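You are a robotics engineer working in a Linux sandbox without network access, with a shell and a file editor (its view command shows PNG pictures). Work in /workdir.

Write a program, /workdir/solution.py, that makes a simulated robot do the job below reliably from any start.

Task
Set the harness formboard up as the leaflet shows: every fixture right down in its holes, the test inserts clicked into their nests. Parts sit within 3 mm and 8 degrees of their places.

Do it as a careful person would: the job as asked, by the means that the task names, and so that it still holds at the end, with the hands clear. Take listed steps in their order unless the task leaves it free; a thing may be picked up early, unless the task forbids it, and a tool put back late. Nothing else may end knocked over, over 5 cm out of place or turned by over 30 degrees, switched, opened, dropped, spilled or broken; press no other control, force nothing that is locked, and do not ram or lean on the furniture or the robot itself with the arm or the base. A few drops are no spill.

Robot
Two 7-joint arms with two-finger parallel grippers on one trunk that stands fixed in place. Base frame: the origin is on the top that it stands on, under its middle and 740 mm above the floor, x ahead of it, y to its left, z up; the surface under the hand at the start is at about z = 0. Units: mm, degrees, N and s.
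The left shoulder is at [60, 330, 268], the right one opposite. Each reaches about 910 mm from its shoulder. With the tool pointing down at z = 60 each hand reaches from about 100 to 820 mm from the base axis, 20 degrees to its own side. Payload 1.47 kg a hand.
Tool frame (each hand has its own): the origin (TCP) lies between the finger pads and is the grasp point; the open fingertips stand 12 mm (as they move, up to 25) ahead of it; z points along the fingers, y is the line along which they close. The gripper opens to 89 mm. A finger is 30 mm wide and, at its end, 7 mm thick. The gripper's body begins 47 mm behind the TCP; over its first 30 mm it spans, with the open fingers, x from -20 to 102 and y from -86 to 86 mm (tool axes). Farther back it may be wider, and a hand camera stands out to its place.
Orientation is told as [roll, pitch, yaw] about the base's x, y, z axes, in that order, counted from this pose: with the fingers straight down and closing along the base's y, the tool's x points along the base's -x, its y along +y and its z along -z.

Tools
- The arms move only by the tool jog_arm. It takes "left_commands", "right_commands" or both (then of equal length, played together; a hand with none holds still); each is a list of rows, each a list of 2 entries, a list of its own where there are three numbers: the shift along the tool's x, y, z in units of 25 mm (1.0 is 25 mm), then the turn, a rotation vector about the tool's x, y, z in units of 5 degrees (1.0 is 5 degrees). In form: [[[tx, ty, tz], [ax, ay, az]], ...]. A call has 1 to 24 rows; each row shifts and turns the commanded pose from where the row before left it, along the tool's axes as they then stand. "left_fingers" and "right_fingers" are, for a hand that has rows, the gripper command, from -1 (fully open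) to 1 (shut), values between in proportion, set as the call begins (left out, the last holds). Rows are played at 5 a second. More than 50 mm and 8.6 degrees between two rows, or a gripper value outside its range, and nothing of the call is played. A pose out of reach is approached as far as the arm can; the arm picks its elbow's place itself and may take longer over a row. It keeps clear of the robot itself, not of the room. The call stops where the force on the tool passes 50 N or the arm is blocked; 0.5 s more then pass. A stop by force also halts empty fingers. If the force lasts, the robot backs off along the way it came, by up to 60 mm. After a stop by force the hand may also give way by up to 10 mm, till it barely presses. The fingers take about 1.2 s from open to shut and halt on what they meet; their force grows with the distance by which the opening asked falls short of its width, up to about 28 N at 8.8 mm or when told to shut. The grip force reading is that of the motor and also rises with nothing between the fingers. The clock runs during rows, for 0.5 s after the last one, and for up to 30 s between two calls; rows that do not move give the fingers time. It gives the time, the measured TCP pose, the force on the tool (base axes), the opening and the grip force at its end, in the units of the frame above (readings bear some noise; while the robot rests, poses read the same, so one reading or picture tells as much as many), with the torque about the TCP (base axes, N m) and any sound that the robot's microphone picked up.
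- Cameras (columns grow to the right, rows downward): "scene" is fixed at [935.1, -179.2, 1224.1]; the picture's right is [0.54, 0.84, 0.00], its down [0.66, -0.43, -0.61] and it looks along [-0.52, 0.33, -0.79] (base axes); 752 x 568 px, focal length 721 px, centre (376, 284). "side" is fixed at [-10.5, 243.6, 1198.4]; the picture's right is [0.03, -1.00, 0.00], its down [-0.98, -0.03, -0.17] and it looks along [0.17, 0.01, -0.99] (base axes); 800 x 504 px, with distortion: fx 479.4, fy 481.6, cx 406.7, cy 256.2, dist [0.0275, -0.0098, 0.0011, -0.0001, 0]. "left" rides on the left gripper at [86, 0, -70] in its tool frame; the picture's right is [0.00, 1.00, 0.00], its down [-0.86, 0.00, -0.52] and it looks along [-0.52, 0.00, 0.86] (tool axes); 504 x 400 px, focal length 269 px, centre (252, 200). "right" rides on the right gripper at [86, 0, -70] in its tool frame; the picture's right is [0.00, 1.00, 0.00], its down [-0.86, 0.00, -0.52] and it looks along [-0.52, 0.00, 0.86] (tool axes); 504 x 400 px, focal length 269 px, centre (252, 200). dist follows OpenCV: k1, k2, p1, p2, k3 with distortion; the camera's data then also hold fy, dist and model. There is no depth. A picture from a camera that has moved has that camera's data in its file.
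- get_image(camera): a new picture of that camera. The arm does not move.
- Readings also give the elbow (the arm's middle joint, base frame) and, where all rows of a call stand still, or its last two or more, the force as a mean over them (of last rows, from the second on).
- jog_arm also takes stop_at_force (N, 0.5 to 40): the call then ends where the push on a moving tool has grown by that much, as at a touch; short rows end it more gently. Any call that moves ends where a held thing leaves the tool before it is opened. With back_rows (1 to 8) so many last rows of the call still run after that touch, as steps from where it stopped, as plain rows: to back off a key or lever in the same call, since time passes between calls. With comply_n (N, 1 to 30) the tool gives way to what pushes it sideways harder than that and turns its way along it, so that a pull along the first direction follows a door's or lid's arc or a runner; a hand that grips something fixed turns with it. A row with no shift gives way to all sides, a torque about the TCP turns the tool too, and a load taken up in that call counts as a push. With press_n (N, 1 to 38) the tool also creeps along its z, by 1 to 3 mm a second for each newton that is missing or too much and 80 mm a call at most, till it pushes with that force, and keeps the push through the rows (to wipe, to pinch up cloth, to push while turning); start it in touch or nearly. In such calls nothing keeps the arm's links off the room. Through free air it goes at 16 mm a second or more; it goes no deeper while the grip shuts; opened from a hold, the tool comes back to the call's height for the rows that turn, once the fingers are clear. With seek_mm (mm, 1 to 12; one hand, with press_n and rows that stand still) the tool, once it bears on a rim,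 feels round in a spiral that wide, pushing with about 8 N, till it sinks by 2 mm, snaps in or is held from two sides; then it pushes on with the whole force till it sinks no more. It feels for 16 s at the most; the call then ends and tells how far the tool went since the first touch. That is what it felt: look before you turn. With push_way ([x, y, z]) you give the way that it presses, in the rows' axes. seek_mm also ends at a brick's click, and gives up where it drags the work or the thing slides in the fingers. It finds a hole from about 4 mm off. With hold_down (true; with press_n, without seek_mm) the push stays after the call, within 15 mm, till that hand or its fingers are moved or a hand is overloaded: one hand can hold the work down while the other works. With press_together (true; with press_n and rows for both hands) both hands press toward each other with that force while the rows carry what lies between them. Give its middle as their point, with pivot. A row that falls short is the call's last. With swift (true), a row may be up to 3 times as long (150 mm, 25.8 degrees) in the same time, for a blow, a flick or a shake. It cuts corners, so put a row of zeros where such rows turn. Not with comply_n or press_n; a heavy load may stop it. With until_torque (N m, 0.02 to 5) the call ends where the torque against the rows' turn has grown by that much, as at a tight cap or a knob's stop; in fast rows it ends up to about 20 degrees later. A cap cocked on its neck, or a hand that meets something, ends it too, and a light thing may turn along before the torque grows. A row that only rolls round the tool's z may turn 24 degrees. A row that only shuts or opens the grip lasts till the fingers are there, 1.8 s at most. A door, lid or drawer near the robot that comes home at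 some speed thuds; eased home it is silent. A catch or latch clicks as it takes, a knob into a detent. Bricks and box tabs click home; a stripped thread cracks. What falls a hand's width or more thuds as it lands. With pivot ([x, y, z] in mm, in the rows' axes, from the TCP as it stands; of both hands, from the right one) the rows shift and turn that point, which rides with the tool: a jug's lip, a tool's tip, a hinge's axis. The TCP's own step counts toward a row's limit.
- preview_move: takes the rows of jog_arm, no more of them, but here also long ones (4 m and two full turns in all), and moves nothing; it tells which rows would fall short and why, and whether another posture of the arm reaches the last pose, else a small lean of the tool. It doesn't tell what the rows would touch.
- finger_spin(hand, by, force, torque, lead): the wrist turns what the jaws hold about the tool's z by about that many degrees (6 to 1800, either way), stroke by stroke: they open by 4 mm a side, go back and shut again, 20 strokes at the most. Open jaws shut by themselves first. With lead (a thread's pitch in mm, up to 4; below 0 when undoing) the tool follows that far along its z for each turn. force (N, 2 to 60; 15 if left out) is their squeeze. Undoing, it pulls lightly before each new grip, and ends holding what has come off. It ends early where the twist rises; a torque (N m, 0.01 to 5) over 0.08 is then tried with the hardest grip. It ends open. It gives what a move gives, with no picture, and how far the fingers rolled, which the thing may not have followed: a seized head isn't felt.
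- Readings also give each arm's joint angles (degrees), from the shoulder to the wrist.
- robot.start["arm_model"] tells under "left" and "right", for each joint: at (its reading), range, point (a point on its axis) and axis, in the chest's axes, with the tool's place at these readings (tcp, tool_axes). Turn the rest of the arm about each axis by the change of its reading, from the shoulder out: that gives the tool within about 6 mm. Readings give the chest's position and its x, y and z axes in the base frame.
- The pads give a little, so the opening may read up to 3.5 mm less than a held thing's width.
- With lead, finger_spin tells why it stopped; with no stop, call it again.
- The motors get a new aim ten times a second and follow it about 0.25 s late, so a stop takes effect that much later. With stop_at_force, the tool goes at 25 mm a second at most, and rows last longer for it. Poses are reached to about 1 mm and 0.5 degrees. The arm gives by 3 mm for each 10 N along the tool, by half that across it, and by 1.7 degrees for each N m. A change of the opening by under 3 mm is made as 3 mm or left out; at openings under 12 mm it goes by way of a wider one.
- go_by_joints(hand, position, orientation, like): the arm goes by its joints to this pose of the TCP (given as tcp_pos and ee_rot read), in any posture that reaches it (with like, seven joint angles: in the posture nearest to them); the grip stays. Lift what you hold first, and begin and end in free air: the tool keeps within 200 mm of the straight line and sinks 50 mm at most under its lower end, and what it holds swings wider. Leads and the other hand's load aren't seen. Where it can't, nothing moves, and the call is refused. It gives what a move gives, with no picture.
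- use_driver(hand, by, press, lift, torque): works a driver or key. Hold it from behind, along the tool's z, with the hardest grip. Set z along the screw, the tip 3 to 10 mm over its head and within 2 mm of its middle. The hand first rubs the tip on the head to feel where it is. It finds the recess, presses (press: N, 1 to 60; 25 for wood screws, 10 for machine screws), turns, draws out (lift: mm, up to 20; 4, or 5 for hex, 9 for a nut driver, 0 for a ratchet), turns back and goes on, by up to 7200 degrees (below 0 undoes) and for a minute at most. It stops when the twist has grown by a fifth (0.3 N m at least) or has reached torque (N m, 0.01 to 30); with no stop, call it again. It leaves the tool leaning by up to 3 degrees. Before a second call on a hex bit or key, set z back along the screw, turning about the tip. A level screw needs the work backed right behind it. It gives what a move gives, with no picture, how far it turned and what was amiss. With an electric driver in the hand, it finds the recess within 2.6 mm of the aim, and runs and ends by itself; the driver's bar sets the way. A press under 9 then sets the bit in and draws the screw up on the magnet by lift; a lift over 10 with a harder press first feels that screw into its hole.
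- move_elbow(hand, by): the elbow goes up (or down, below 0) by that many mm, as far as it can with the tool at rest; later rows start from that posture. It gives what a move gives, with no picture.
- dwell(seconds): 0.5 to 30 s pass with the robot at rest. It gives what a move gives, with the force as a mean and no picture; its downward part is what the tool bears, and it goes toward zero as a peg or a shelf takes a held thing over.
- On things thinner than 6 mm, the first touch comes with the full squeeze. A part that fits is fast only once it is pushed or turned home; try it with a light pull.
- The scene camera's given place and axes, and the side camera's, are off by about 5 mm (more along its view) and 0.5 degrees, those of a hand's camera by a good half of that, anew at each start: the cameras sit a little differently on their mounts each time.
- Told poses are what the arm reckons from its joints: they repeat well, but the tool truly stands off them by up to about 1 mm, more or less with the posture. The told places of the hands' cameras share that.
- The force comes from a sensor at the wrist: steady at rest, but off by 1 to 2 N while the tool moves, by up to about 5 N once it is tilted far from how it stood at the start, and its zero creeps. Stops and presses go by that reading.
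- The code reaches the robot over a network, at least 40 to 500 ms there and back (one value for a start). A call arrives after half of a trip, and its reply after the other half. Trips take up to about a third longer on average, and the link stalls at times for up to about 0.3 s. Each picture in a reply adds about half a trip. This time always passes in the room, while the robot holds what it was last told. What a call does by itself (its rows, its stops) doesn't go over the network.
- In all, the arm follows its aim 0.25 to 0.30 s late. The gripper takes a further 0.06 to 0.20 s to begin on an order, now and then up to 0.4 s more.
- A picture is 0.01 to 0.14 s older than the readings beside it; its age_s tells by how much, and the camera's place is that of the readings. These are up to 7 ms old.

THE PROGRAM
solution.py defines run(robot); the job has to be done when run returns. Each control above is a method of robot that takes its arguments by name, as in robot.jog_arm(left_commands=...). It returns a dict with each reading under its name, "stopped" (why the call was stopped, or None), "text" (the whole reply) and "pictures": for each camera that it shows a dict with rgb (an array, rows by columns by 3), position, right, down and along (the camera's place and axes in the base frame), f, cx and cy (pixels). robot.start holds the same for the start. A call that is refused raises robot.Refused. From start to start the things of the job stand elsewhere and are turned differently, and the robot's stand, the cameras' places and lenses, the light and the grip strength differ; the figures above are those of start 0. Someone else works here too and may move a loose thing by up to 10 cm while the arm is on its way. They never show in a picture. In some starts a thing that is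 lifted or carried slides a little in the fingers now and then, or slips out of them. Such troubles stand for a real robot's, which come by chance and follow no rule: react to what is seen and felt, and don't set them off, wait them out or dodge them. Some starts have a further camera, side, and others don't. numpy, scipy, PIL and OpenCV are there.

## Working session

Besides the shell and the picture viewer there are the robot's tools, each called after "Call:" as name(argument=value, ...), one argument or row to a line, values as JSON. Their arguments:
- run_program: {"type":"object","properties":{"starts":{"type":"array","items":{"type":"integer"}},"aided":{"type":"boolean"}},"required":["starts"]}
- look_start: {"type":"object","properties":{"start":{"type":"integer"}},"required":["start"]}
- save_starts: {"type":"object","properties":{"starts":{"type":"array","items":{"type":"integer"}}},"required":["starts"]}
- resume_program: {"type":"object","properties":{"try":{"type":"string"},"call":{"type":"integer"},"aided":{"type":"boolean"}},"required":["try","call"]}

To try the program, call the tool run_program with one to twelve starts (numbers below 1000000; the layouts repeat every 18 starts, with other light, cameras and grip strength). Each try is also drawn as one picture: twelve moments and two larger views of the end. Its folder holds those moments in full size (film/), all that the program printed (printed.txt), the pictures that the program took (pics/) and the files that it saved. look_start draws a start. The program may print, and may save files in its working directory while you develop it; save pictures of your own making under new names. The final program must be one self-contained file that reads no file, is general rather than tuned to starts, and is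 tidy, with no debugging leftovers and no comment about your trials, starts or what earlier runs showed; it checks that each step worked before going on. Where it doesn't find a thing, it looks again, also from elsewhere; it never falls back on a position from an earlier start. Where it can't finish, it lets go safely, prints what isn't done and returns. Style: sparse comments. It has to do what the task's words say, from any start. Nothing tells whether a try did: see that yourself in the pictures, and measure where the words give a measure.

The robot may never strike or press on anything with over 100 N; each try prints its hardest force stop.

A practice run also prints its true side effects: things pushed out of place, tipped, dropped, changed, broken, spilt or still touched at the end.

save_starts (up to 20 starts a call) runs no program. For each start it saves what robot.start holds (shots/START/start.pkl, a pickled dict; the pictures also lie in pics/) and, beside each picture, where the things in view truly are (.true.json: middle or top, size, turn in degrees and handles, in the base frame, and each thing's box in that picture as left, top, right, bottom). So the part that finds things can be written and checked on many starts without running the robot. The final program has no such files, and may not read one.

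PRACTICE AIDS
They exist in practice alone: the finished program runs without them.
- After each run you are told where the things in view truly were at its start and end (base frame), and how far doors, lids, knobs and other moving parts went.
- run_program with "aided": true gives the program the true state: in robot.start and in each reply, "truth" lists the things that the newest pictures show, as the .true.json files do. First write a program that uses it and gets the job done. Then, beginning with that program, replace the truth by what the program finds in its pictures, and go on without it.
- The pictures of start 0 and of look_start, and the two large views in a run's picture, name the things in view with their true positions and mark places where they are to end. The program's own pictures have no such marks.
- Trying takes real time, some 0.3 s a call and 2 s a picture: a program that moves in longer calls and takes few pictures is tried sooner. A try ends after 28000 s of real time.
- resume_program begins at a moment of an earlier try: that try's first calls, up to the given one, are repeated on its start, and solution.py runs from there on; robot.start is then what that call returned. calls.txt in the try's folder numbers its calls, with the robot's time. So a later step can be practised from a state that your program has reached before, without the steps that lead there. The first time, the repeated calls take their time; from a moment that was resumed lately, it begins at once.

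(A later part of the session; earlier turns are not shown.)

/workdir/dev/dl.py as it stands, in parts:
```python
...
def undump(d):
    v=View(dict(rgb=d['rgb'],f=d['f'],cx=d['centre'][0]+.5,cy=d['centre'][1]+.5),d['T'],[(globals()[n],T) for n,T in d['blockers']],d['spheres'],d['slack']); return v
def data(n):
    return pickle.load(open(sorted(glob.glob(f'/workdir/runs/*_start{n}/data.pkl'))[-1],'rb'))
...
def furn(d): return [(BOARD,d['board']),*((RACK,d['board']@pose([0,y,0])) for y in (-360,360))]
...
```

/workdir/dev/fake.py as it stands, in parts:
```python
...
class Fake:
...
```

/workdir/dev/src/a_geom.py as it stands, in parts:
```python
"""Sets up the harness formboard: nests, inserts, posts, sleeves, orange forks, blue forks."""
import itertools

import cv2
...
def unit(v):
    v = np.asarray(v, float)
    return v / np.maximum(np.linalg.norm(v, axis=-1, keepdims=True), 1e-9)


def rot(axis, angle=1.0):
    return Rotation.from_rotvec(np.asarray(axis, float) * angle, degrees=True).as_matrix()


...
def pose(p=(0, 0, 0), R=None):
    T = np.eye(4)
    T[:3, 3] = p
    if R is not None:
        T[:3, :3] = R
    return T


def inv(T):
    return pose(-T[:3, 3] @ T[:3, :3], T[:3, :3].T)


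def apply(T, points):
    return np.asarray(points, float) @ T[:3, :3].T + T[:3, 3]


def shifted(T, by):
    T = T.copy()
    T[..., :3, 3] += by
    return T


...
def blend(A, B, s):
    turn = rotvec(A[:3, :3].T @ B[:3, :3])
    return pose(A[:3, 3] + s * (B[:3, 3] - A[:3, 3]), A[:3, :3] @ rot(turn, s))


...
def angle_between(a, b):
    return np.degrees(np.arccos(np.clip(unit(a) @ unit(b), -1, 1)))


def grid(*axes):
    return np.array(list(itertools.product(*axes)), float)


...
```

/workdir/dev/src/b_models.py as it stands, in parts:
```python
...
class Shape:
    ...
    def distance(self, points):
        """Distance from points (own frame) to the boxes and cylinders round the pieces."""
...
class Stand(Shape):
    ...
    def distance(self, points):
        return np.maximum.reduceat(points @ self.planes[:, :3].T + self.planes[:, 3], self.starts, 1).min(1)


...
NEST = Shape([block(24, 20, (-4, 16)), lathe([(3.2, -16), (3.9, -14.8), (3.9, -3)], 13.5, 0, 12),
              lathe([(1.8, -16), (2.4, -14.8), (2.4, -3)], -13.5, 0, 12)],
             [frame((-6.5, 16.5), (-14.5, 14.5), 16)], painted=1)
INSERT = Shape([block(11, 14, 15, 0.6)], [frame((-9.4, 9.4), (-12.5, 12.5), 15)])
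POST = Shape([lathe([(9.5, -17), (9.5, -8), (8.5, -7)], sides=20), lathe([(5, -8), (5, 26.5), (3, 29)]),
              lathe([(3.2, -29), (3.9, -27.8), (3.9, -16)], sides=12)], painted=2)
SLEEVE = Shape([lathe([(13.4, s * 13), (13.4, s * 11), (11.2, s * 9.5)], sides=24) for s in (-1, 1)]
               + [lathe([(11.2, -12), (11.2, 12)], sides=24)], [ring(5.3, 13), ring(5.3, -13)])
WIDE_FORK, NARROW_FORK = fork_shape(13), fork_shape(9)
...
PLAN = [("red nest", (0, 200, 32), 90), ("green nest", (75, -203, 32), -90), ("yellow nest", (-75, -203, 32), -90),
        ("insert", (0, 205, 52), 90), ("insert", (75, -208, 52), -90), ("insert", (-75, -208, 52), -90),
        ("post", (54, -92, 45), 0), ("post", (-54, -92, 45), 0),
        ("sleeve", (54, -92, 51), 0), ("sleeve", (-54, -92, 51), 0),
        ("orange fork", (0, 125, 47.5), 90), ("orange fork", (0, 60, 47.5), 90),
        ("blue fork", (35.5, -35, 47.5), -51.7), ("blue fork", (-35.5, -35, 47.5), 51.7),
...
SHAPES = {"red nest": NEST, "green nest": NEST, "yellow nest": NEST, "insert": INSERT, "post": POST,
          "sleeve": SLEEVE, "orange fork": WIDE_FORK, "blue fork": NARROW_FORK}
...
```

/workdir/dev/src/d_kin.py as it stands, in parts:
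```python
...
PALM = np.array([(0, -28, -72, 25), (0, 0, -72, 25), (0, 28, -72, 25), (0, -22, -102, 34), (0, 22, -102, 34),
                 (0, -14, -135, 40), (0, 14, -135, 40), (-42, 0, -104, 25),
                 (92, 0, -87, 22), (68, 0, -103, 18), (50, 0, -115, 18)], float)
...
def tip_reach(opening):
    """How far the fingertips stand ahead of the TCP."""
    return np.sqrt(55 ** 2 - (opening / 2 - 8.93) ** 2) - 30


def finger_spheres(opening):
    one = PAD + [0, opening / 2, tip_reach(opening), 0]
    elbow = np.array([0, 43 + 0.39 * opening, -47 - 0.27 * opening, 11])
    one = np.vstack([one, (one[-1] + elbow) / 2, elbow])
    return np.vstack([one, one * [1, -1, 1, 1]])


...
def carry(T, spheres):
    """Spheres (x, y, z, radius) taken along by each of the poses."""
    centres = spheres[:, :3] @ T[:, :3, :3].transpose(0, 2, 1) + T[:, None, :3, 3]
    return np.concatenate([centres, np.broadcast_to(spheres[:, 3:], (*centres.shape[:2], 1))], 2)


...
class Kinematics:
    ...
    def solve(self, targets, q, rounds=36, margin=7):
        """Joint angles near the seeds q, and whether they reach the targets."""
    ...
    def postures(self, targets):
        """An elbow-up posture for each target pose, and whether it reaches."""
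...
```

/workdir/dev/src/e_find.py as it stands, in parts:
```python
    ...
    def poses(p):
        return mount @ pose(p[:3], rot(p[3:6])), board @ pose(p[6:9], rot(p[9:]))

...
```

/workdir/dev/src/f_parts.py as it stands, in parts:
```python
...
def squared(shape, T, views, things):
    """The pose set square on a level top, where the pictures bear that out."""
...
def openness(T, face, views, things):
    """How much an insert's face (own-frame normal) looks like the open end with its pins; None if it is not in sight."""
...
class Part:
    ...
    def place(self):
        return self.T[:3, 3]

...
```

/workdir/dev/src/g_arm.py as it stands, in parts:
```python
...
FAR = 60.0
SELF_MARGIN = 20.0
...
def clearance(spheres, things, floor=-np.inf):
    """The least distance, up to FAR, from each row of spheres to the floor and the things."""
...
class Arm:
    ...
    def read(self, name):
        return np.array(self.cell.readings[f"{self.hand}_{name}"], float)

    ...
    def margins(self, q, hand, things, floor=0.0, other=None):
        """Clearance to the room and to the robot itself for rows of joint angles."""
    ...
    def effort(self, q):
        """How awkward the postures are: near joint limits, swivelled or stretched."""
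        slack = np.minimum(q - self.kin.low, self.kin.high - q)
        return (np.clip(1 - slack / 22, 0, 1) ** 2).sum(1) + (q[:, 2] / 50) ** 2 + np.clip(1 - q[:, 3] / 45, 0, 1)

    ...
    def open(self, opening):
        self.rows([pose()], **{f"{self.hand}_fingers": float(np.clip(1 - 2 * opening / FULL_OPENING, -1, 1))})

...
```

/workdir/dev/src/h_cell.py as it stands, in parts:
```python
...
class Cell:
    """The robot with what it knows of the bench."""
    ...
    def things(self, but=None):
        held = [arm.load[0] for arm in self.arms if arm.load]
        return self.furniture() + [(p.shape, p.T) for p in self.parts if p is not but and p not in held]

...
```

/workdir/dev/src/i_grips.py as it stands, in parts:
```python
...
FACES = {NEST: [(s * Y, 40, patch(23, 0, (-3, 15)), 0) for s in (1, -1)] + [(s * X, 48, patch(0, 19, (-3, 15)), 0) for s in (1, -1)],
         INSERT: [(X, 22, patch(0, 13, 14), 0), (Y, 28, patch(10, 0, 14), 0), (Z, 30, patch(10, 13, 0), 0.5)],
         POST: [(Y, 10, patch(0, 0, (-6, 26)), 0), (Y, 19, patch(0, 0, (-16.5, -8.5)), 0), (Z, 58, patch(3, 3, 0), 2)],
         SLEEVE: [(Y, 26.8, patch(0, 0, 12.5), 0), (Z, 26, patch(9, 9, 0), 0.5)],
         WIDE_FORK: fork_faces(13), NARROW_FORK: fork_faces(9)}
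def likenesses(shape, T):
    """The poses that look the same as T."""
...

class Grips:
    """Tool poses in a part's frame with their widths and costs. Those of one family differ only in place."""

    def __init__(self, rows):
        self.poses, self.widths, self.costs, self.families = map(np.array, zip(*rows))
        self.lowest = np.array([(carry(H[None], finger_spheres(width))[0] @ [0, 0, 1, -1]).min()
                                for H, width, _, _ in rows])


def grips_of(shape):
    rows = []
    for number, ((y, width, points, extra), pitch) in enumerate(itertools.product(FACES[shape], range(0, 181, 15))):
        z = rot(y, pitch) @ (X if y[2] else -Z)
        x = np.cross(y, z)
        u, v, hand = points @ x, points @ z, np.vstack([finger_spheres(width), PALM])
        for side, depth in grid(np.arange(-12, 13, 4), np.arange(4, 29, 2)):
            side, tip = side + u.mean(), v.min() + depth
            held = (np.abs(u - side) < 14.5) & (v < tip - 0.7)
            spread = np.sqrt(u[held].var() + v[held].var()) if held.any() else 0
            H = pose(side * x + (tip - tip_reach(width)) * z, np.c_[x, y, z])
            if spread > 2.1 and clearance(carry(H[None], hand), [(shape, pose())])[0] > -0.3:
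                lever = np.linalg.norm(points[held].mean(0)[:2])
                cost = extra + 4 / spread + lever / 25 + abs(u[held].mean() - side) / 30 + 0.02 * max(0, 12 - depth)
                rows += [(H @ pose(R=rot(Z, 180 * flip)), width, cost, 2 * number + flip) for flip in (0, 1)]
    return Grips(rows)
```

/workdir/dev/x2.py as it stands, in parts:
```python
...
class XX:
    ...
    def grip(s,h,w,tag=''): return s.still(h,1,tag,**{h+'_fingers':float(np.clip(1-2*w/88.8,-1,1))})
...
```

```bash
cd /workdir && python - <<'E'
p='/workdir/dev/src/i_grips.py'; s=open(p).read()
i=s.index('class Grips:')
s=s[:i]+'''class Grips:
    """Tool poses in a part's frame, with the jaws' widths and costs. Those of one family differ only in place."""

    def __init__(self, poses, widths, costs, families):
        self.poses, self.widths, self.costs, self.families = map(np.array, (poses, widths, costs, families))


@functools.cache
def grips_of(shape):
    rows = []
    for family, ((y, width, points, extra), pitch) in enumerate(itertools.product(FACES[shape], range(0, 181, 15))):
        z = rot(y, pitch) @ (X if y[2] else -Z)
        x = np.cross(y, z)
        u, v, hand = points @ x, points @ z, np.vstack([finger_spheres(width), PALM[:7]])
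        for side, depth in grid(np.arange(-12, 13, 4), np.arange(4, 29, 1.5)):
            side, tip = side + u.mean(), v.min() + depth
            held = (np.abs(u - side) < 14.5) & (v < tip - 0.7)
            spread = np.sqrt(u[held].var() + v[held].var()) if held.any() else 0
            H = pose(side * x + (tip - tip_reach(width)) * z, np.c_[x, y, z])
            if spread > 2.1 and clearance(carry(H[None], hand), [(shape, pose())])[0] > -0.3:
                lever = np.linalg.norm(points[held].mean(0)[:2])
                cost = 4 / spread + lever / 25 + abs(u[held].mean() - side) / 30 + 0.04 * max(0, 12 - depth)
                rows.append((H, width, cost + extra, family))
    return Grips(*zip(*rows))
'''
open(p,'w').write(s)
p='/workdir/dev/src/a_geom.py'; s=open(p).read()
s=s.replace("import itertools\n","import functools\nimport itertools\nfrom collections import namedtuple\n")
s+='''

def note(*things):
    print(*(np.round(t, 1) if isinstance(t, np.ndarray) else t for t in things), flush=True)
'''
open(p,'w').write(s)
E
cat > dev/src/j_plan.py <<'E'


# ---------------------------------------------------------------- choosing how to move a part

FLIP = pose(R=rot(Z, 180))
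# The part's height over its seat at which it meets its holes, and the height up to which it may be let go.
ENTRY = {NEST: (12, 6.5), INSERT: (11, 5), POST: (12, 6.5), SLEEVE: (36, 22), WIDE_FORK: (12, 6.5), NARROW_FORK: (12, 6.5)}
PLAYS = (6.0, 3.0)
# A hand at a part: the part's pose, the tool's, the jaws' play, and the pose and posture from which it comes down.
Stance = namedtuple("Stance", "arm part tool width play top posture")


def finger_room(tools, widths, play, things):
    room = np.full(len(tools), FAR)
    for width in np.unique(widths):
        spheres = np.vstack([finger_spheres(width), finger_spheres(width + 2 * play), PALM[:7] + [0, 0, 0, 3]])
        for k in np.array_split(np.flatnonzero(widths == width), len(tools) // 2000 + 1):
            if len(k):
                room[k] = clearance(carry(tools[k], spheres), things, 0)
    return room


def lowest_tips(tools, widths):
    tips = tools[..., 2, 3] + tools[..., 2, 2] * tip_reach(widths)
    return tips - 15 * np.abs(tools[..., 2, 0]) - (widths / 2 + 7) * np.abs(tools[..., 2, 1])


def reach_costs(arm, tools, things):
    """How awkward the tool poses are for an arm; infinite where it can't take them."""
    cost = np.full(len(tools), np.inf)
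    index = np.flatnonzero(np.linalg.norm(tools[:, :3, 3] - 200 * tools[:, :3, 2] - arm.kin.shoulder, axis=1) < 800)
    if len(index):
        q, ok = arm.kin.postures(tools[index])
        index, q = index[ok], q[ok]
    if len(index):
        room, own = arm.margins(q, PALM, things)
        awkward = arm.effort(q) + np.clip(1 - room / 25, 0, 1) + 2 * np.clip(1 - own / 50, 0, 1)
        cost[index] = np.where((room > 0) & (own > SELF_MARGIN - 4), awkward, np.inf)
    return cost


class Site:
    """Poses of a part at one place, and what it costs each hand, either way round, to hold it there by each grip.

    At a seat, `entry` tells how far above it the part may be let go where the fingers need the room."""

    def __init__(self, cell, shape, poses, things, grips=None, use=True, entry=None, plays=PLAYS):
        self.cell, self.shape, self.poses, self.things, self.plays = cell, shape, poses, things, plays
        self.grips = grips = grips or grips_of(shape)
        self.tools = poses[:, None] @ grips.poses
        widths = np.broadcast_to(grips.widths, self.tools.shape[:2])
        self.rises, self.entry = np.zeros(widths.shape), entry[0] if entry else 0
        if entry:
            surface = poses[0, 2, 3] + shape.low[2] + (entry[0] if shape is not SLEEVE else 0)
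            self.rises = np.maximum(surface + 2 - lowest_tips(self.tools, widths), 2.0 * (shape is INSERT))
            self.tools[..., 2, 3] += self.rises
            use = use & (self.rises <= entry[1])
        tilt, roll = np.degrees(np.arccos(np.clip(-self.tools[..., 2, 2], -1, 1))), np.abs(self.tools[..., 2, 1])
        use = use & (tilt < 68) & (roll < (0.2 if shape in (POST, SLEEVE) else 0.65)) & (lowest_tips(self.tools, widths) > 1.4)
        near = [(s, T) for s, T in things if s.distance(apply(inv(T), poses[:1, :3, 3]))[0] < 130]
        cost = np.full(widths.shape, np.inf)
        for k, play in enumerate(plays):
            todo = use & (cost > 0.7)
            room = finger_room(self.tools[todo], widths[todo], play, near)
            cost[todo] = np.minimum(cost[todo], np.where(room > 1.4, 1.2 / np.maximum(room, 1) + 0.6 * k, np.inf))
        cost += 0.5 * (tilt / 45) ** 2 + 2 * roll + self.rises / 20
        self.costs = np.tile(cost, (2, 2, 1, 1))
        groups = [(p, members) for family in np.unique(grips.families)
                  for members in [np.flatnonzero(grips.families == family)]
                  for p in np.flatnonzero(np.isfinite(cost[:, members]).any(1))]
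        if groups:
            tools = np.array([self.tools[p, m[(cost[p, m] + grips.costs[m]).argmin()]] for p, m in groups])
            for a, arm in enumerate(cell.arms):
                reach = reach_costs(arm, np.vstack([tools, tools @ FLIP]), things).reshape(2, -1)
                for (p, members), both in zip(groups, reach.T):
                    self.costs[a, :, p, members] += both

    @property
    def best(self):
        """The least cost for each hand, way round and grip."""
        return self.costs.min(2)

    @property
    def usable(self):
        return np.isfinite(self.costs).any((0, 1, 2))

    def stance(self, a, flip, grip):
        """The checked stance for a choice of hand, way round and grip, or None."""
        costs, arm, width = self.costs[a, flip], self.cell.arms[a], self.grips.widths[grip]
        for p in np.argsort(costs[:, grip])[:4]:
            if np.isinf(costs[p, grip]):
                break
            tool = self.tools[p, grip] @ (FLIP if flip else pose())
            room = [finger_room(tool[None], np.array([width]), play, self.things)[0] for play in self.plays]
            play = self.plays[0 if room[0] > min(3, room[-1]) - 0.3 else -1]
            way = way_down(arm, tool, width + 2 * play, max(self.entry - self.rises[p, grip], 0), self.things)
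            if way:
                return Stance(arm, shifted(self.poses[p], Z * self.rises[p, grip]), tool, width, play, *way)
            alike = (self.grips.families == self.grips.families[grip])
            costs[p, alike] += 0.15
            costs[p, alike & (np.linalg.norm(self.grips.poses - self.grips.poses[grip], axis=(1, 2)) < 3.5)] = np.inf
        return None


def way_down(arm, tool, opening, depth, things):
    """The pose over the bench from which the tool can come down in the plane of its fingers, and the posture there."""
    q, ok = arm.kin.postures(tool[None])
    if not ok[0]:
        return None
    up = unit(Z - tool[2, 1] * tool[:3, 1])
    hand = np.vstack([PALM + [0, 0, 0, 2], finger_spheres(opening)])
    height = max(arm.cell.headroom - (carry(tool[None], hand)[0] @ [0, 0, 1, -1]).min(), depth + 40) / up[2]
    outward = unit((tool[:3, 3] - arm.kin.shoulder) * [1, 1, 0])
    for aside in (0, 60 * outward, -60 * outward):
        middle = shifted(tool, up * (depth + 25))
        top = shifted(tool, up * height + aside)
        way = np.array([blend(tool, middle, s) for s in (0, 0.3, 0.6)] + [blend(middle, top, s) for s in np.linspace(0, 1, 6)])
        path, ok = arm.kin.solve(way, np.repeat(q, len(way), 0))
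        if ok.all():
            room, own = arm.margins(path, hand, things)
            if room.min() > 1.2 and room[-1] > 10 and own.min() > SELF_MARGIN:
                return top, path[-1]
    return None


def choose(*sites, rounds=40):
    """The cheapest checked stances at the sites that share one hand and grip, with their cost."""
    for _ in range(rounds):
        total = sum(site.best for site in sites) + sites[0].grips.costs
        choice = np.unravel_index(total.argmin(), total.shape)
        if np.isinf(total[choice]):
            break
        stances = [site.stance(*choice) for site in sites]
        if all(stances):
            return total[choice], stances
    return np.inf, None


def estimate(*sites):
    return (sum(site.best for site in sites) + sites[0].grips.costs).min()
E
cat > /tmp/t11.py <<'E'
exec(open('/workdir/dev/dl.py').read()); exec(open('/workdir/dev/fake.py').read())
fits=pickle.load(open('/tmp/fits.pkl','rb'))
def setup(n):
    d=data(n); c=Cell(Fake(n)); c.board,c.leaflet,c.headroom=pose(d['board'][:3,3]*[1,1,0]),d['leaflet'],105; c.racks=[c.board@pose([0,y,0]) for y in (-360,360)]
    for (t,vs),(k,T,f,e) in zip(d['close'],fits[n]):
        vs=[undump(v) for v in vs]; T=squared(SHAPES[k],T,vs,furn(d))
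        if k=='insert':
            o=[openness(T,f,vs,furn(d)) for f in (Z,-Z)]; o=[OPEN_END if x is None else x for x in o]
            if o[1]>o[0]: T=T@pose(R=rot(X,180))
        c.parts.append(Part(k,T,f))
    return c
if __name__=='__main__':
  for n in map(int,sys.argv[1:]):
    c=setup(n); t0=time.time(); print('start',n)
    for kind in SHAPES:
        slots=[i for i,p in enumerate(PLAN) if p[0]==kind]; sh=SHAPES[kind]
        for part,i in zip([p for p in c.parts if p.kind==kind],slots):
            t=time.time(); goal=c.board@pose(PLAN[i][1],rot(Z,PLAN[i][2]))
            a=Site(c,sh,likenesses(sh,part.T),c.things(part)); b=Site(c,sh,likenesses(sh,goal),c.things(part),entry=ENTRY[sh],plays=[3.])
            est=estimate(a,b); cost,st=choose(a,b)
            if not st or cost>4: print('  ',kind,part.place.round(),'tilt %d'%angle_between(part.T[:3,2],Z),'est %.1f cost %.1f'%(est,cost),'pick %.1f place %.1f'%(estimate(a),estimate(b)),st and (st[0].arm.hand,st[0].width,st[0].play,[round(angle_between(s.tool[:3,2],-Z)) for s in st]),'%.1fs'%(time.time()-t))
            part.T=goal
    print('  time',round(time.time()-t0))
E
python /tmp/t11.py 0 1 2 4 5 7 9 10 13 16
```

```text
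Traceback (most recent call last):
  File "/tmp/t11.py", line 14, in <module>
    c=setup(n); t0=time.time(); print('start',n)
  File "/tmp/t11.py", line 6, in setup
    vs=[undump(v) for v in vs]; T=squared(SHAPES[k],T,vs,furn(d))
                                  ~~~~~~~^^^^^^^^^^^^^^^^^^^^^^^^
  File "/workdir/dev/src/f_parts.py", line 125, in squared
    tops = np.array([0, RACK_TOP, BOARD_TOP] + [RACK_TOP - 12] * (shape in PINS and axis[2] > 0))
                                               ~~~~~~~~~~~~~~~~^~~~~~~~~~~~~~~~~~~~~~~~~~~~~~~~~
TypeError: can't multiply sequence by non-int of type 'numpy.bool'
```

```bash
cd /workdir && sed -i 's/tops = np.array(\[0, RACK_TOP, BOARD_TOP\] + \[RACK_TOP - 12\] \* (shape in PINS and axis\[2\] > 0))/tops = np.array([0, RACK_TOP, BOARD_TOP, RACK_TOP - 12 if shape in PINS and axis[2] > 0 else 0])/' dev/src/f_parts.py && (python /tmp/t11.py 0 1 2 4 5 > /tmp/o1 2>&1 & python /tmp/t11.py 7 9 10 13 16 > /tmp/o2 2>&1; wait; cat /tmp/o1 /tmp/o2)
```

```text
start 0
  time 25
start 1
   insert [ 258. -296.   27.] tilt 89 est inf cost inf pick 0.7 place 0.7 None 0.3s
   insert [ 188. -294.   11.] tilt 90 est inf cost inf pick 1.7 place 0.7 None 0.3s
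   post [162. 547.   9.] tilt 97 est 4.5 cost 4.5 pick 1.6 place 0.6 ('left', np.int64(10), 6.0, [52, 45]) 1.4s
   orange fork [124. 399.  32.] tilt 0 est 6.0 cost inf pick inf place 0.9 None 0.7s
   blue fork [378. 361.   8.] tilt 89 est inf cost inf pick inf place 0.9 None 0.2s
   blue fork [ 50. 418.  32.] tilt 0 est 3.9 cost 5.0 pick 3.1 place 0.9 ('left', np.int64(30), 6.0, [45, 45]) 0.6s
  time 19
start 2
   insert [ 259. -392.   11.] tilt 89 est inf cost inf pick 1.1 place 0.7 None 0.4s
  time 22
start 4
   orange fork [114. 165.   8.] tilt 90 est inf cost inf pick 1.3 place 0.9 None 0.2s
  time 22
start 5
   insert [ 267. -727.   11.] tilt 89 est 4.7 cost 4.7 pick 0.9 place 0.7 ('right', np.int64(28), 3.0, [45, 45]) 0.3s
   insert [ 107. -589.   11.] tilt 90 est inf cost inf pick 0.9 place 1.2 None 0.2s
  time 18
start 7
   orange fork [433. 295.   8.] tilt 89 est inf cost inf pick 1.5 place 0.9 None 0.2s
   blue fork [ 77. -12.  31.] tilt 0 est 3.5 cost inf pick 2.3 place 0.9 None 4.1s
  time 30
start 9
   insert [ 239. -690.   11.] tilt 90 est 3.2 cost inf pick 0.7 place 0.7 None 0.7s
   insert [ 362. -689.   14.] tilt 89 est 4.5 cost 4.5 pick 0.7 place 0.7 ('right', np.int64(22), 6.0, [60, 30]) 0.4s
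  time 22
start 10
   insert [ 194. -730.   11.] tilt 90 est inf cost inf pick 0.7 place 0.7 None 0.4s
   orange fork [434. 160.   8.] tilt 90 est 5.0 cost 5.0 pick 1.3 place 0.9 ('left', np.int64(38), 6.0, [60, 30]) 0.3s
  time 20
start 13
   post [154. 161.   9.] tilt 99 est 4.8 cost 4.8 pick 1.3 place 0.6 ('right', np.int64(10), 6.0, [40, 60]) 1.7s
   blue fork [ 77. 155.   8.] tilt 89 est inf cost inf pick 1.3 place 0.9 None 0.2s
   blue fork [388. 304.   8.] tilt 90 est inf cost inf pick 1.3 place 1.0 None 0.2s
  time 19
start 16
   blue fork [474. 326.   8.] tilt 89 est inf cost inf pick 1.6 place 0.9 None 0.1s
  time 19
```

```bash
cd /workdir && cat > /tmp/t12.py <<'E'
__name__='x'; exec(open('/tmp/t11.py').read())
def why(n,xy,i):
    c=setup(n); part=min(c.parts,key=lambda p:np.linalg.norm(p.place[:2]-xy)); sh=part.shape; g=grips_of(sh)
    goal=c.board@pose(PLAN[i][1],rot(Z,PLAN[i][2])); print(n,part.kind,part.place,'z',part.T[:3,2])
    b=Site(c,sh,likenesses(sh,goal),c.things(part),entry=ENTRY[sh],plays=[3.])
    T=likenesses(sh,part.T); tools=T[:,None]@g.poses; w=np.broadcast_to(g.widths,tools.shape[:2])
    tilt=np.degrees(np.arccos(-tools[...,2,2])); ok=(tilt<68)&(lowest_tips(tools,w)>1.4)&(abs(tools[...,2,1])<.65)&b.usable
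    for p,k in zip(*np.nonzero(ok)):
        t=tools[p,k]; print('  tilt %d cost %.1f tips %.1f room %.1f'%(tilt[p,k],g.costs[k],lowest_tips(t,g.widths[k]),finger_room(t[None],g.widths[k:k+1],3,c.things(part))[0]),'rise',b.rises[0,k].round(1),[reach_costs(a,np.array([t,t@FLIP]),c.things(part)) for a in c.arms],[a.kin.postures(np.array([t,t@FLIP]))[1] for a in c.arms], b.best[...,k].ravel())
why(16,(474,326),12); why(7,(433,295),10); why(2,(259,-392),3)
E
python /tmp/t12.py | cut -c1-220
```

```text
16 blue fork [474.12 325.71   8.23] z [ 0.87 -0.5   0.  ]
  tilt 59 cost 2.4 tips 6.9 room -8.9 rise 6.3 [array([inf, inf]), array([inf, inf])] [array([ True,  True]), array([False, False])] [1.21 1.14 1.14 1.14]
  tilt 59 cost 2.0 tips 3.4 room -9.9 rise 4.3 [array([inf, inf]), array([inf, inf])] [array([ True,  True]), array([False, False])] [1.11 1.04 1.04 1.04]
  tilt 59 cost 1.7 tips 2.7 room -9.3 rise 5.6 [array([inf, inf]), array([inf, inf])] [array([ True,  True]), array([False, False])] [1.17 1.1  1.1  1.1 ]
  tilt 44 cost 2.2 tips 2.6 room -26.6 rise 6.3 [array([inf, inf]), array([inf, inf])] [array([ True,  True]), array([False, False])] [1.99 2.2  1.42 2.2 ]
7 orange fork [432.59 295.02   7.77] z [ 0.79 -0.62  0.  ]
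  tilt 59 cost 2.4 tips 6.4 room -14.1 rise 6.3 [array([inf, inf]), array([inf, inf])] [array([ True,  True]), array([False, False])] [1.27 1.14 1.14 1.14]
  tilt 59 cost 2.0 tips 3.0 room -17.9 rise 4.3 [array([inf, inf]), array([inf, inf])] [array([ True,  True]), array([False, False])] [1.17 1.04 1.04 1.04]
  tilt 59 cost 1.7 tips 2.2 room -17.9 rise 5.6 [array([inf, inf]), array([inf, inf])] [array([ True,  True]), array([False, False])] [1.23 1.1  1.1  1.1 ]
  tilt 44 cost 2.2 tips 2.1 room 2.1 rise 6.3 [array([inf, inf]), array([inf, inf])] [array([ True,  True]), array([False, False])] [1.68 2.22 1.42 2.01]
2 insert [ 258.64 -391.64   11.41] z [-0.99 -0.14  0.  ]
  tilt 59 cost 2.8 tips 14.6 room 14.6 rise 2.0 [array([inf, inf]), array([inf, inf])] [array([False, False]), array([False, False])] [0.38 0.38 0.38 0.38]
  tilt 59 cost 2.4 tips 13.9 room 13.9 rise 2.7 [array([inf, inf]), array([inf, inf])] [array([False, False]), array([False, False])] [0.41 0.41 0.41 0.41]
  tilt 59 cost 2.1 tips 13.1 room 13.1 rise 4.0 [array([inf, inf]), array([inf, inf])] [array([False, False]), array([False, False])] [0.48 0.48 0.48 0.48]
  tilt 59 cost 2.2 tips 11.2 room 11.2 rise 2.0 [array([inf, inf]), array([inf, inf])] [array([False, False]), array([False, False])] [0.37 0.37 0.37 0.37]
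  tilt 59 cost 1.9 tips 10.4 room 10.4 rise 2.0 [array([inf, inf]), array([inf, inf])] [array([False, False]), array([False, False])] [0.37 0.37 0.37 0.37]
  tilt 59 cost 1.7 tips 9.7 room 9.7 rise 2.0 [array([inf, inf]), array([inf, inf])] [array([False, False]), array([False, False])] [0.38 0.38 0.38 0.38]
  tilt 59 cost 1.6 tips 8.9 room 8.9 rise 3.3 [array([inf, inf]), array([inf, inf])] [array([False, False]), array([False, False])] [0.44 0.44 0.44 0.44]
  tilt 59 cost 1.4 tips 8.2 room 8.2 rise 4.6 [array([inf, inf]), array([inf, inf])] [array([False, False]), array([False, False])] [0.51 0.51 0.51 0.51]
  tilt 59 cost 2.1 tips 7.7 room 7.7 rise 2.0 [array([inf, inf]), array([inf, inf])] [array([False, False]), array([False, False])] [0.37 0.37 0.37 0.37]
  tilt 59 cost 1.7 tips 6.9 room 6.9 rise 2.0 [array([inf, inf]), array([inf, inf])] [array([False, False]), array([False, False])] [0.37 0.37 0.37 0.37]
  tilt 59 cost 1.4 tips 6.2 room 6.2 rise 2.0 [array([inf, inf]), array([inf, inf])] [array([False, False]), array([False, False])] [0.37 0.37 0.37 0.37]
  tilt 59 cost 1.2 tips 5.4 room 5.4 rise 2.0 [array([inf, inf]), array([inf, inf])] [array([False, False]), array([False, False])] [0.38 0.38 0.38 0.38]
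  tilt 59 cost 1.1 tips 4.7 room 4.7 rise 2.6 [array([inf, inf]), array([inf, inf])] [array([False, False]), array([False, False])] [0.41 0.41 0.41 0.41]
  tilt 59 cost 1.0 tips 3.9 room 3.9 rise 3.9 [array([inf, inf]), array([inf, inf])] [array([False, False]), array([False, False])] [0.47 0.47 0.47 0.47]
  tilt 59 cost 1.9 tips 4.2 room 4.2 rise 2.0 [array([inf, inf]), array([inf, inf])] [array([False, False]), array([False, False])] [0.36 0.36 0.36 0.36]
  tilt 59 cost 1.5 tips 3.5 room 3.5 rise 2.0 [array([inf, inf]), array([inf, inf])] [array([False, False]), array([False, False])] [0.37 0.37 0.37 0.37]
  tilt 59 cost 1.3 tips 2.7 room 2.7 rise 2.0 [array([inf, inf]), array([inf, inf])] [array([False, False]), array([False, False])] [0.37 0.37 0.37 0.37]
  tilt 59 cost 1.0 tips 2.0 room 2.0 rise 2.0 [array([inf, inf]), array([inf, inf])] [array([False, False]), array([False, False])] [0.37 0.37 0.37 0.37]
  tilt 44 cost 2.4 tips 11.7 room 11.7 rise 3.3 [array([inf, inf]), array([inf, inf])] [array([False, False]), array([False, False])] [0.72 0.72 0.73 0.75]
  tilt 44 cost 2.0 tips 10.7 room 10.7 rise 4.4 [array([inf, inf]), array([inf, inf])] [array([False, False]), array([False, False])] [0.77 0.77 0.78 0.8 ]
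  tilt 44 cost 2.3 tips 8.9 room 8.9 rise 2.0 [array([inf, inf]), array([inf, inf])] [array([False, False]), array([False, False])] [0.65 0.65 0.66 0.68]
  tilt 44 cost 1.9 tips 7.8 room 7.8 rise 2.0 [array([inf, inf]), array([inf, inf])] [array([False, False]), array([False, False])] [0.65 0.65 0.66 0.68]
  tilt 44 cost 1.5 tips 6.8 room 6.8 rise 2.6 [array([inf, inf]), array([inf, inf])] [array([False, False]), array([False, False])] [0.69 0.69 0.69 0.71]
  tilt 44 cost 1.2 tips 5.7 room 5.7 rise 3.7 [array([inf, inf]), array([inf, inf])] [array([False, False]), array([False, False])] [0.74 0.74 0.75 0.76]
  tilt 44 cost 1.0 tips 4.7 room 4.7 rise 4.7 [array([inf, inf]), array([inf, inf])] [array([False, False]), array([False, False])] [0.79 0.79 0.8  0.82]
  tilt 44 cost 2.3 tips 6.1 room 6.1 rise 2.0 [array([inf, inf]), array([inf, inf])] [array([False, False]), array([False, False])] [0.65 0.65 0.65 0.67]
  tilt 44 cost 1.8 tips 5.0 room 5.0 rise 2.0 [array([inf, inf]), array([inf, inf])] [array([False, False]), array([False, False])] [0.65 0.65 0.66 0.67]
  tilt 44 cost 1.4 tips 4.0 room 4.0 rise 2.0 [array([inf, inf]), array([inf, inf])] [array([False, False]), array([False, False])] [0.65 0.65 0.66 0.67]
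  tilt 44 cost 1.2 tips 2.9 room 2.9 rise 2.0 [array([inf, inf]), array([inf, inf])] [array([False, False]), array([False, False])] [0.65 0.65 0.66 0.68]
  tilt 44 cost 1.0 tips 1.8 room 1.8 rise 2.0 [array([inf, inf]), array([inf, inf])] [array([False, False]), array([False, False])] [0.65 0.65 0.66 0.68]
  tilt 44 cost 2.4 tips 3.3 room 3.3 rise 2.0 [array([inf, inf]), array([inf, inf])] [array([False, False]), array([False, False])] [0.64 0.64 0.65 0.67]
  tilt 44 cost 1.9 tips 2.2 room 2.2 rise 2.0 [array([inf, inf]), array([inf, inf])] [array([False, False]), array([False, False])] [0.64 0.64 0.65 0.67]
  tilt 29 cost 2.0 tips 10.7 room 10.7 rise 2.4 [array([inf, inf]), array([inf, inf])] [array([False, False]), array([False, False])] [1.21 2.02 1.07  inf]
  tilt 29 cost 1.6 tips 9.4 room 9.4 rise 3.2 [array([inf, inf]), array([inf, inf])] [array([False, False]), array([False, False])] [1.25 2.06 1.1   inf]
  tilt 29 cost 1.3 tips 8.1 room 8.1 rise 3.9 [array([inf, inf]), array([inf, inf])] [array([False, False]), array([False, False])] [1.29 2.09 1.14  inf]
  tilt 29 cost 1.1 tips 6.8 room 6.8 rise 4.7 [array([inf, inf]), array([inf, inf])] [array([False, False]), array([False, False])] [1.32 2.13 1.18  inf]
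  tilt 29 cost 2.1 tips 8.7 room 8.7 rise 2.0 [array([inf, inf]), array([inf, inf])] [array([False, False]), array([False, False])] [1.18 1.99 1.04  inf]
  tilt 29 cost 1.7 tips 7.4 room 7.4 rise 2.0 [array([inf, inf]), array([inf, inf])] [array([False, False]), array([False, False])] [1.18 1.99 1.04  inf]
  tilt 29 cost 1.4 tips 6.1 room 6.1 rise 2.0 [array([inf, inf]), array([inf, inf])] [array([False, False]), array([False, False])] [1.19 1.99 1.04  inf]
  tilt 29 cost 1.3 tips 4.8 room 4.8 rise 2.0 [array([inf, inf]), array([inf, inf])] [array([False, False]), array([False, False])] [1.19 1.99 1.04  inf]
  tilt 29 cost 1.1 tips 3.5 room 3.5 rise 2.0 [array([inf, inf]), array([inf, inf])] [array([False, False]), array([False, False])] [1.19 2.   1.04  inf]
  tilt 29 cost 1.0 tips 2.2 room 2.2 rise 2.7 [array([inf, inf]), array([inf, inf])] [array([False, False]), array([False, False])] [1.23 2.03 1.08  inf]
  tilt 29 cost 2.2 tips 6.7 room 6.7 rise 2.0 [array([inf, inf]), array([inf, inf])] [array([False, False]), array([False, False])] [1.18 1.98 1.03  inf]
  tilt 29 cost 1.9 tips 5.4 room 5.4 rise 2.0 [array([inf, inf]), array([inf, inf])] [array([False, False]), array([False, False])] [1.18 1.98 1.03  inf]
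  tilt 29 cost 1.6 tips 4.1 room 4.1 rise 2.0 [array([inf, inf]), array([inf, inf])] [array([False, False]), array([False, False])] [1.18 1.99 1.03  inf]
  tilt 29 cost 1.5 tips 2.8 room 2.8 rise 2.0 [array([inf, inf]), array([inf, inf])] [array([False, False]), array([False, False])] [1.18 1.99 1.03  inf]
  tilt 29 cost 1.3 tips 1.5 room 1.5 rise 2.0 [array([inf, inf]), array([inf, inf])] [array([False, False]), array([False, False])] [1.18 1.99 1.04  inf]
```

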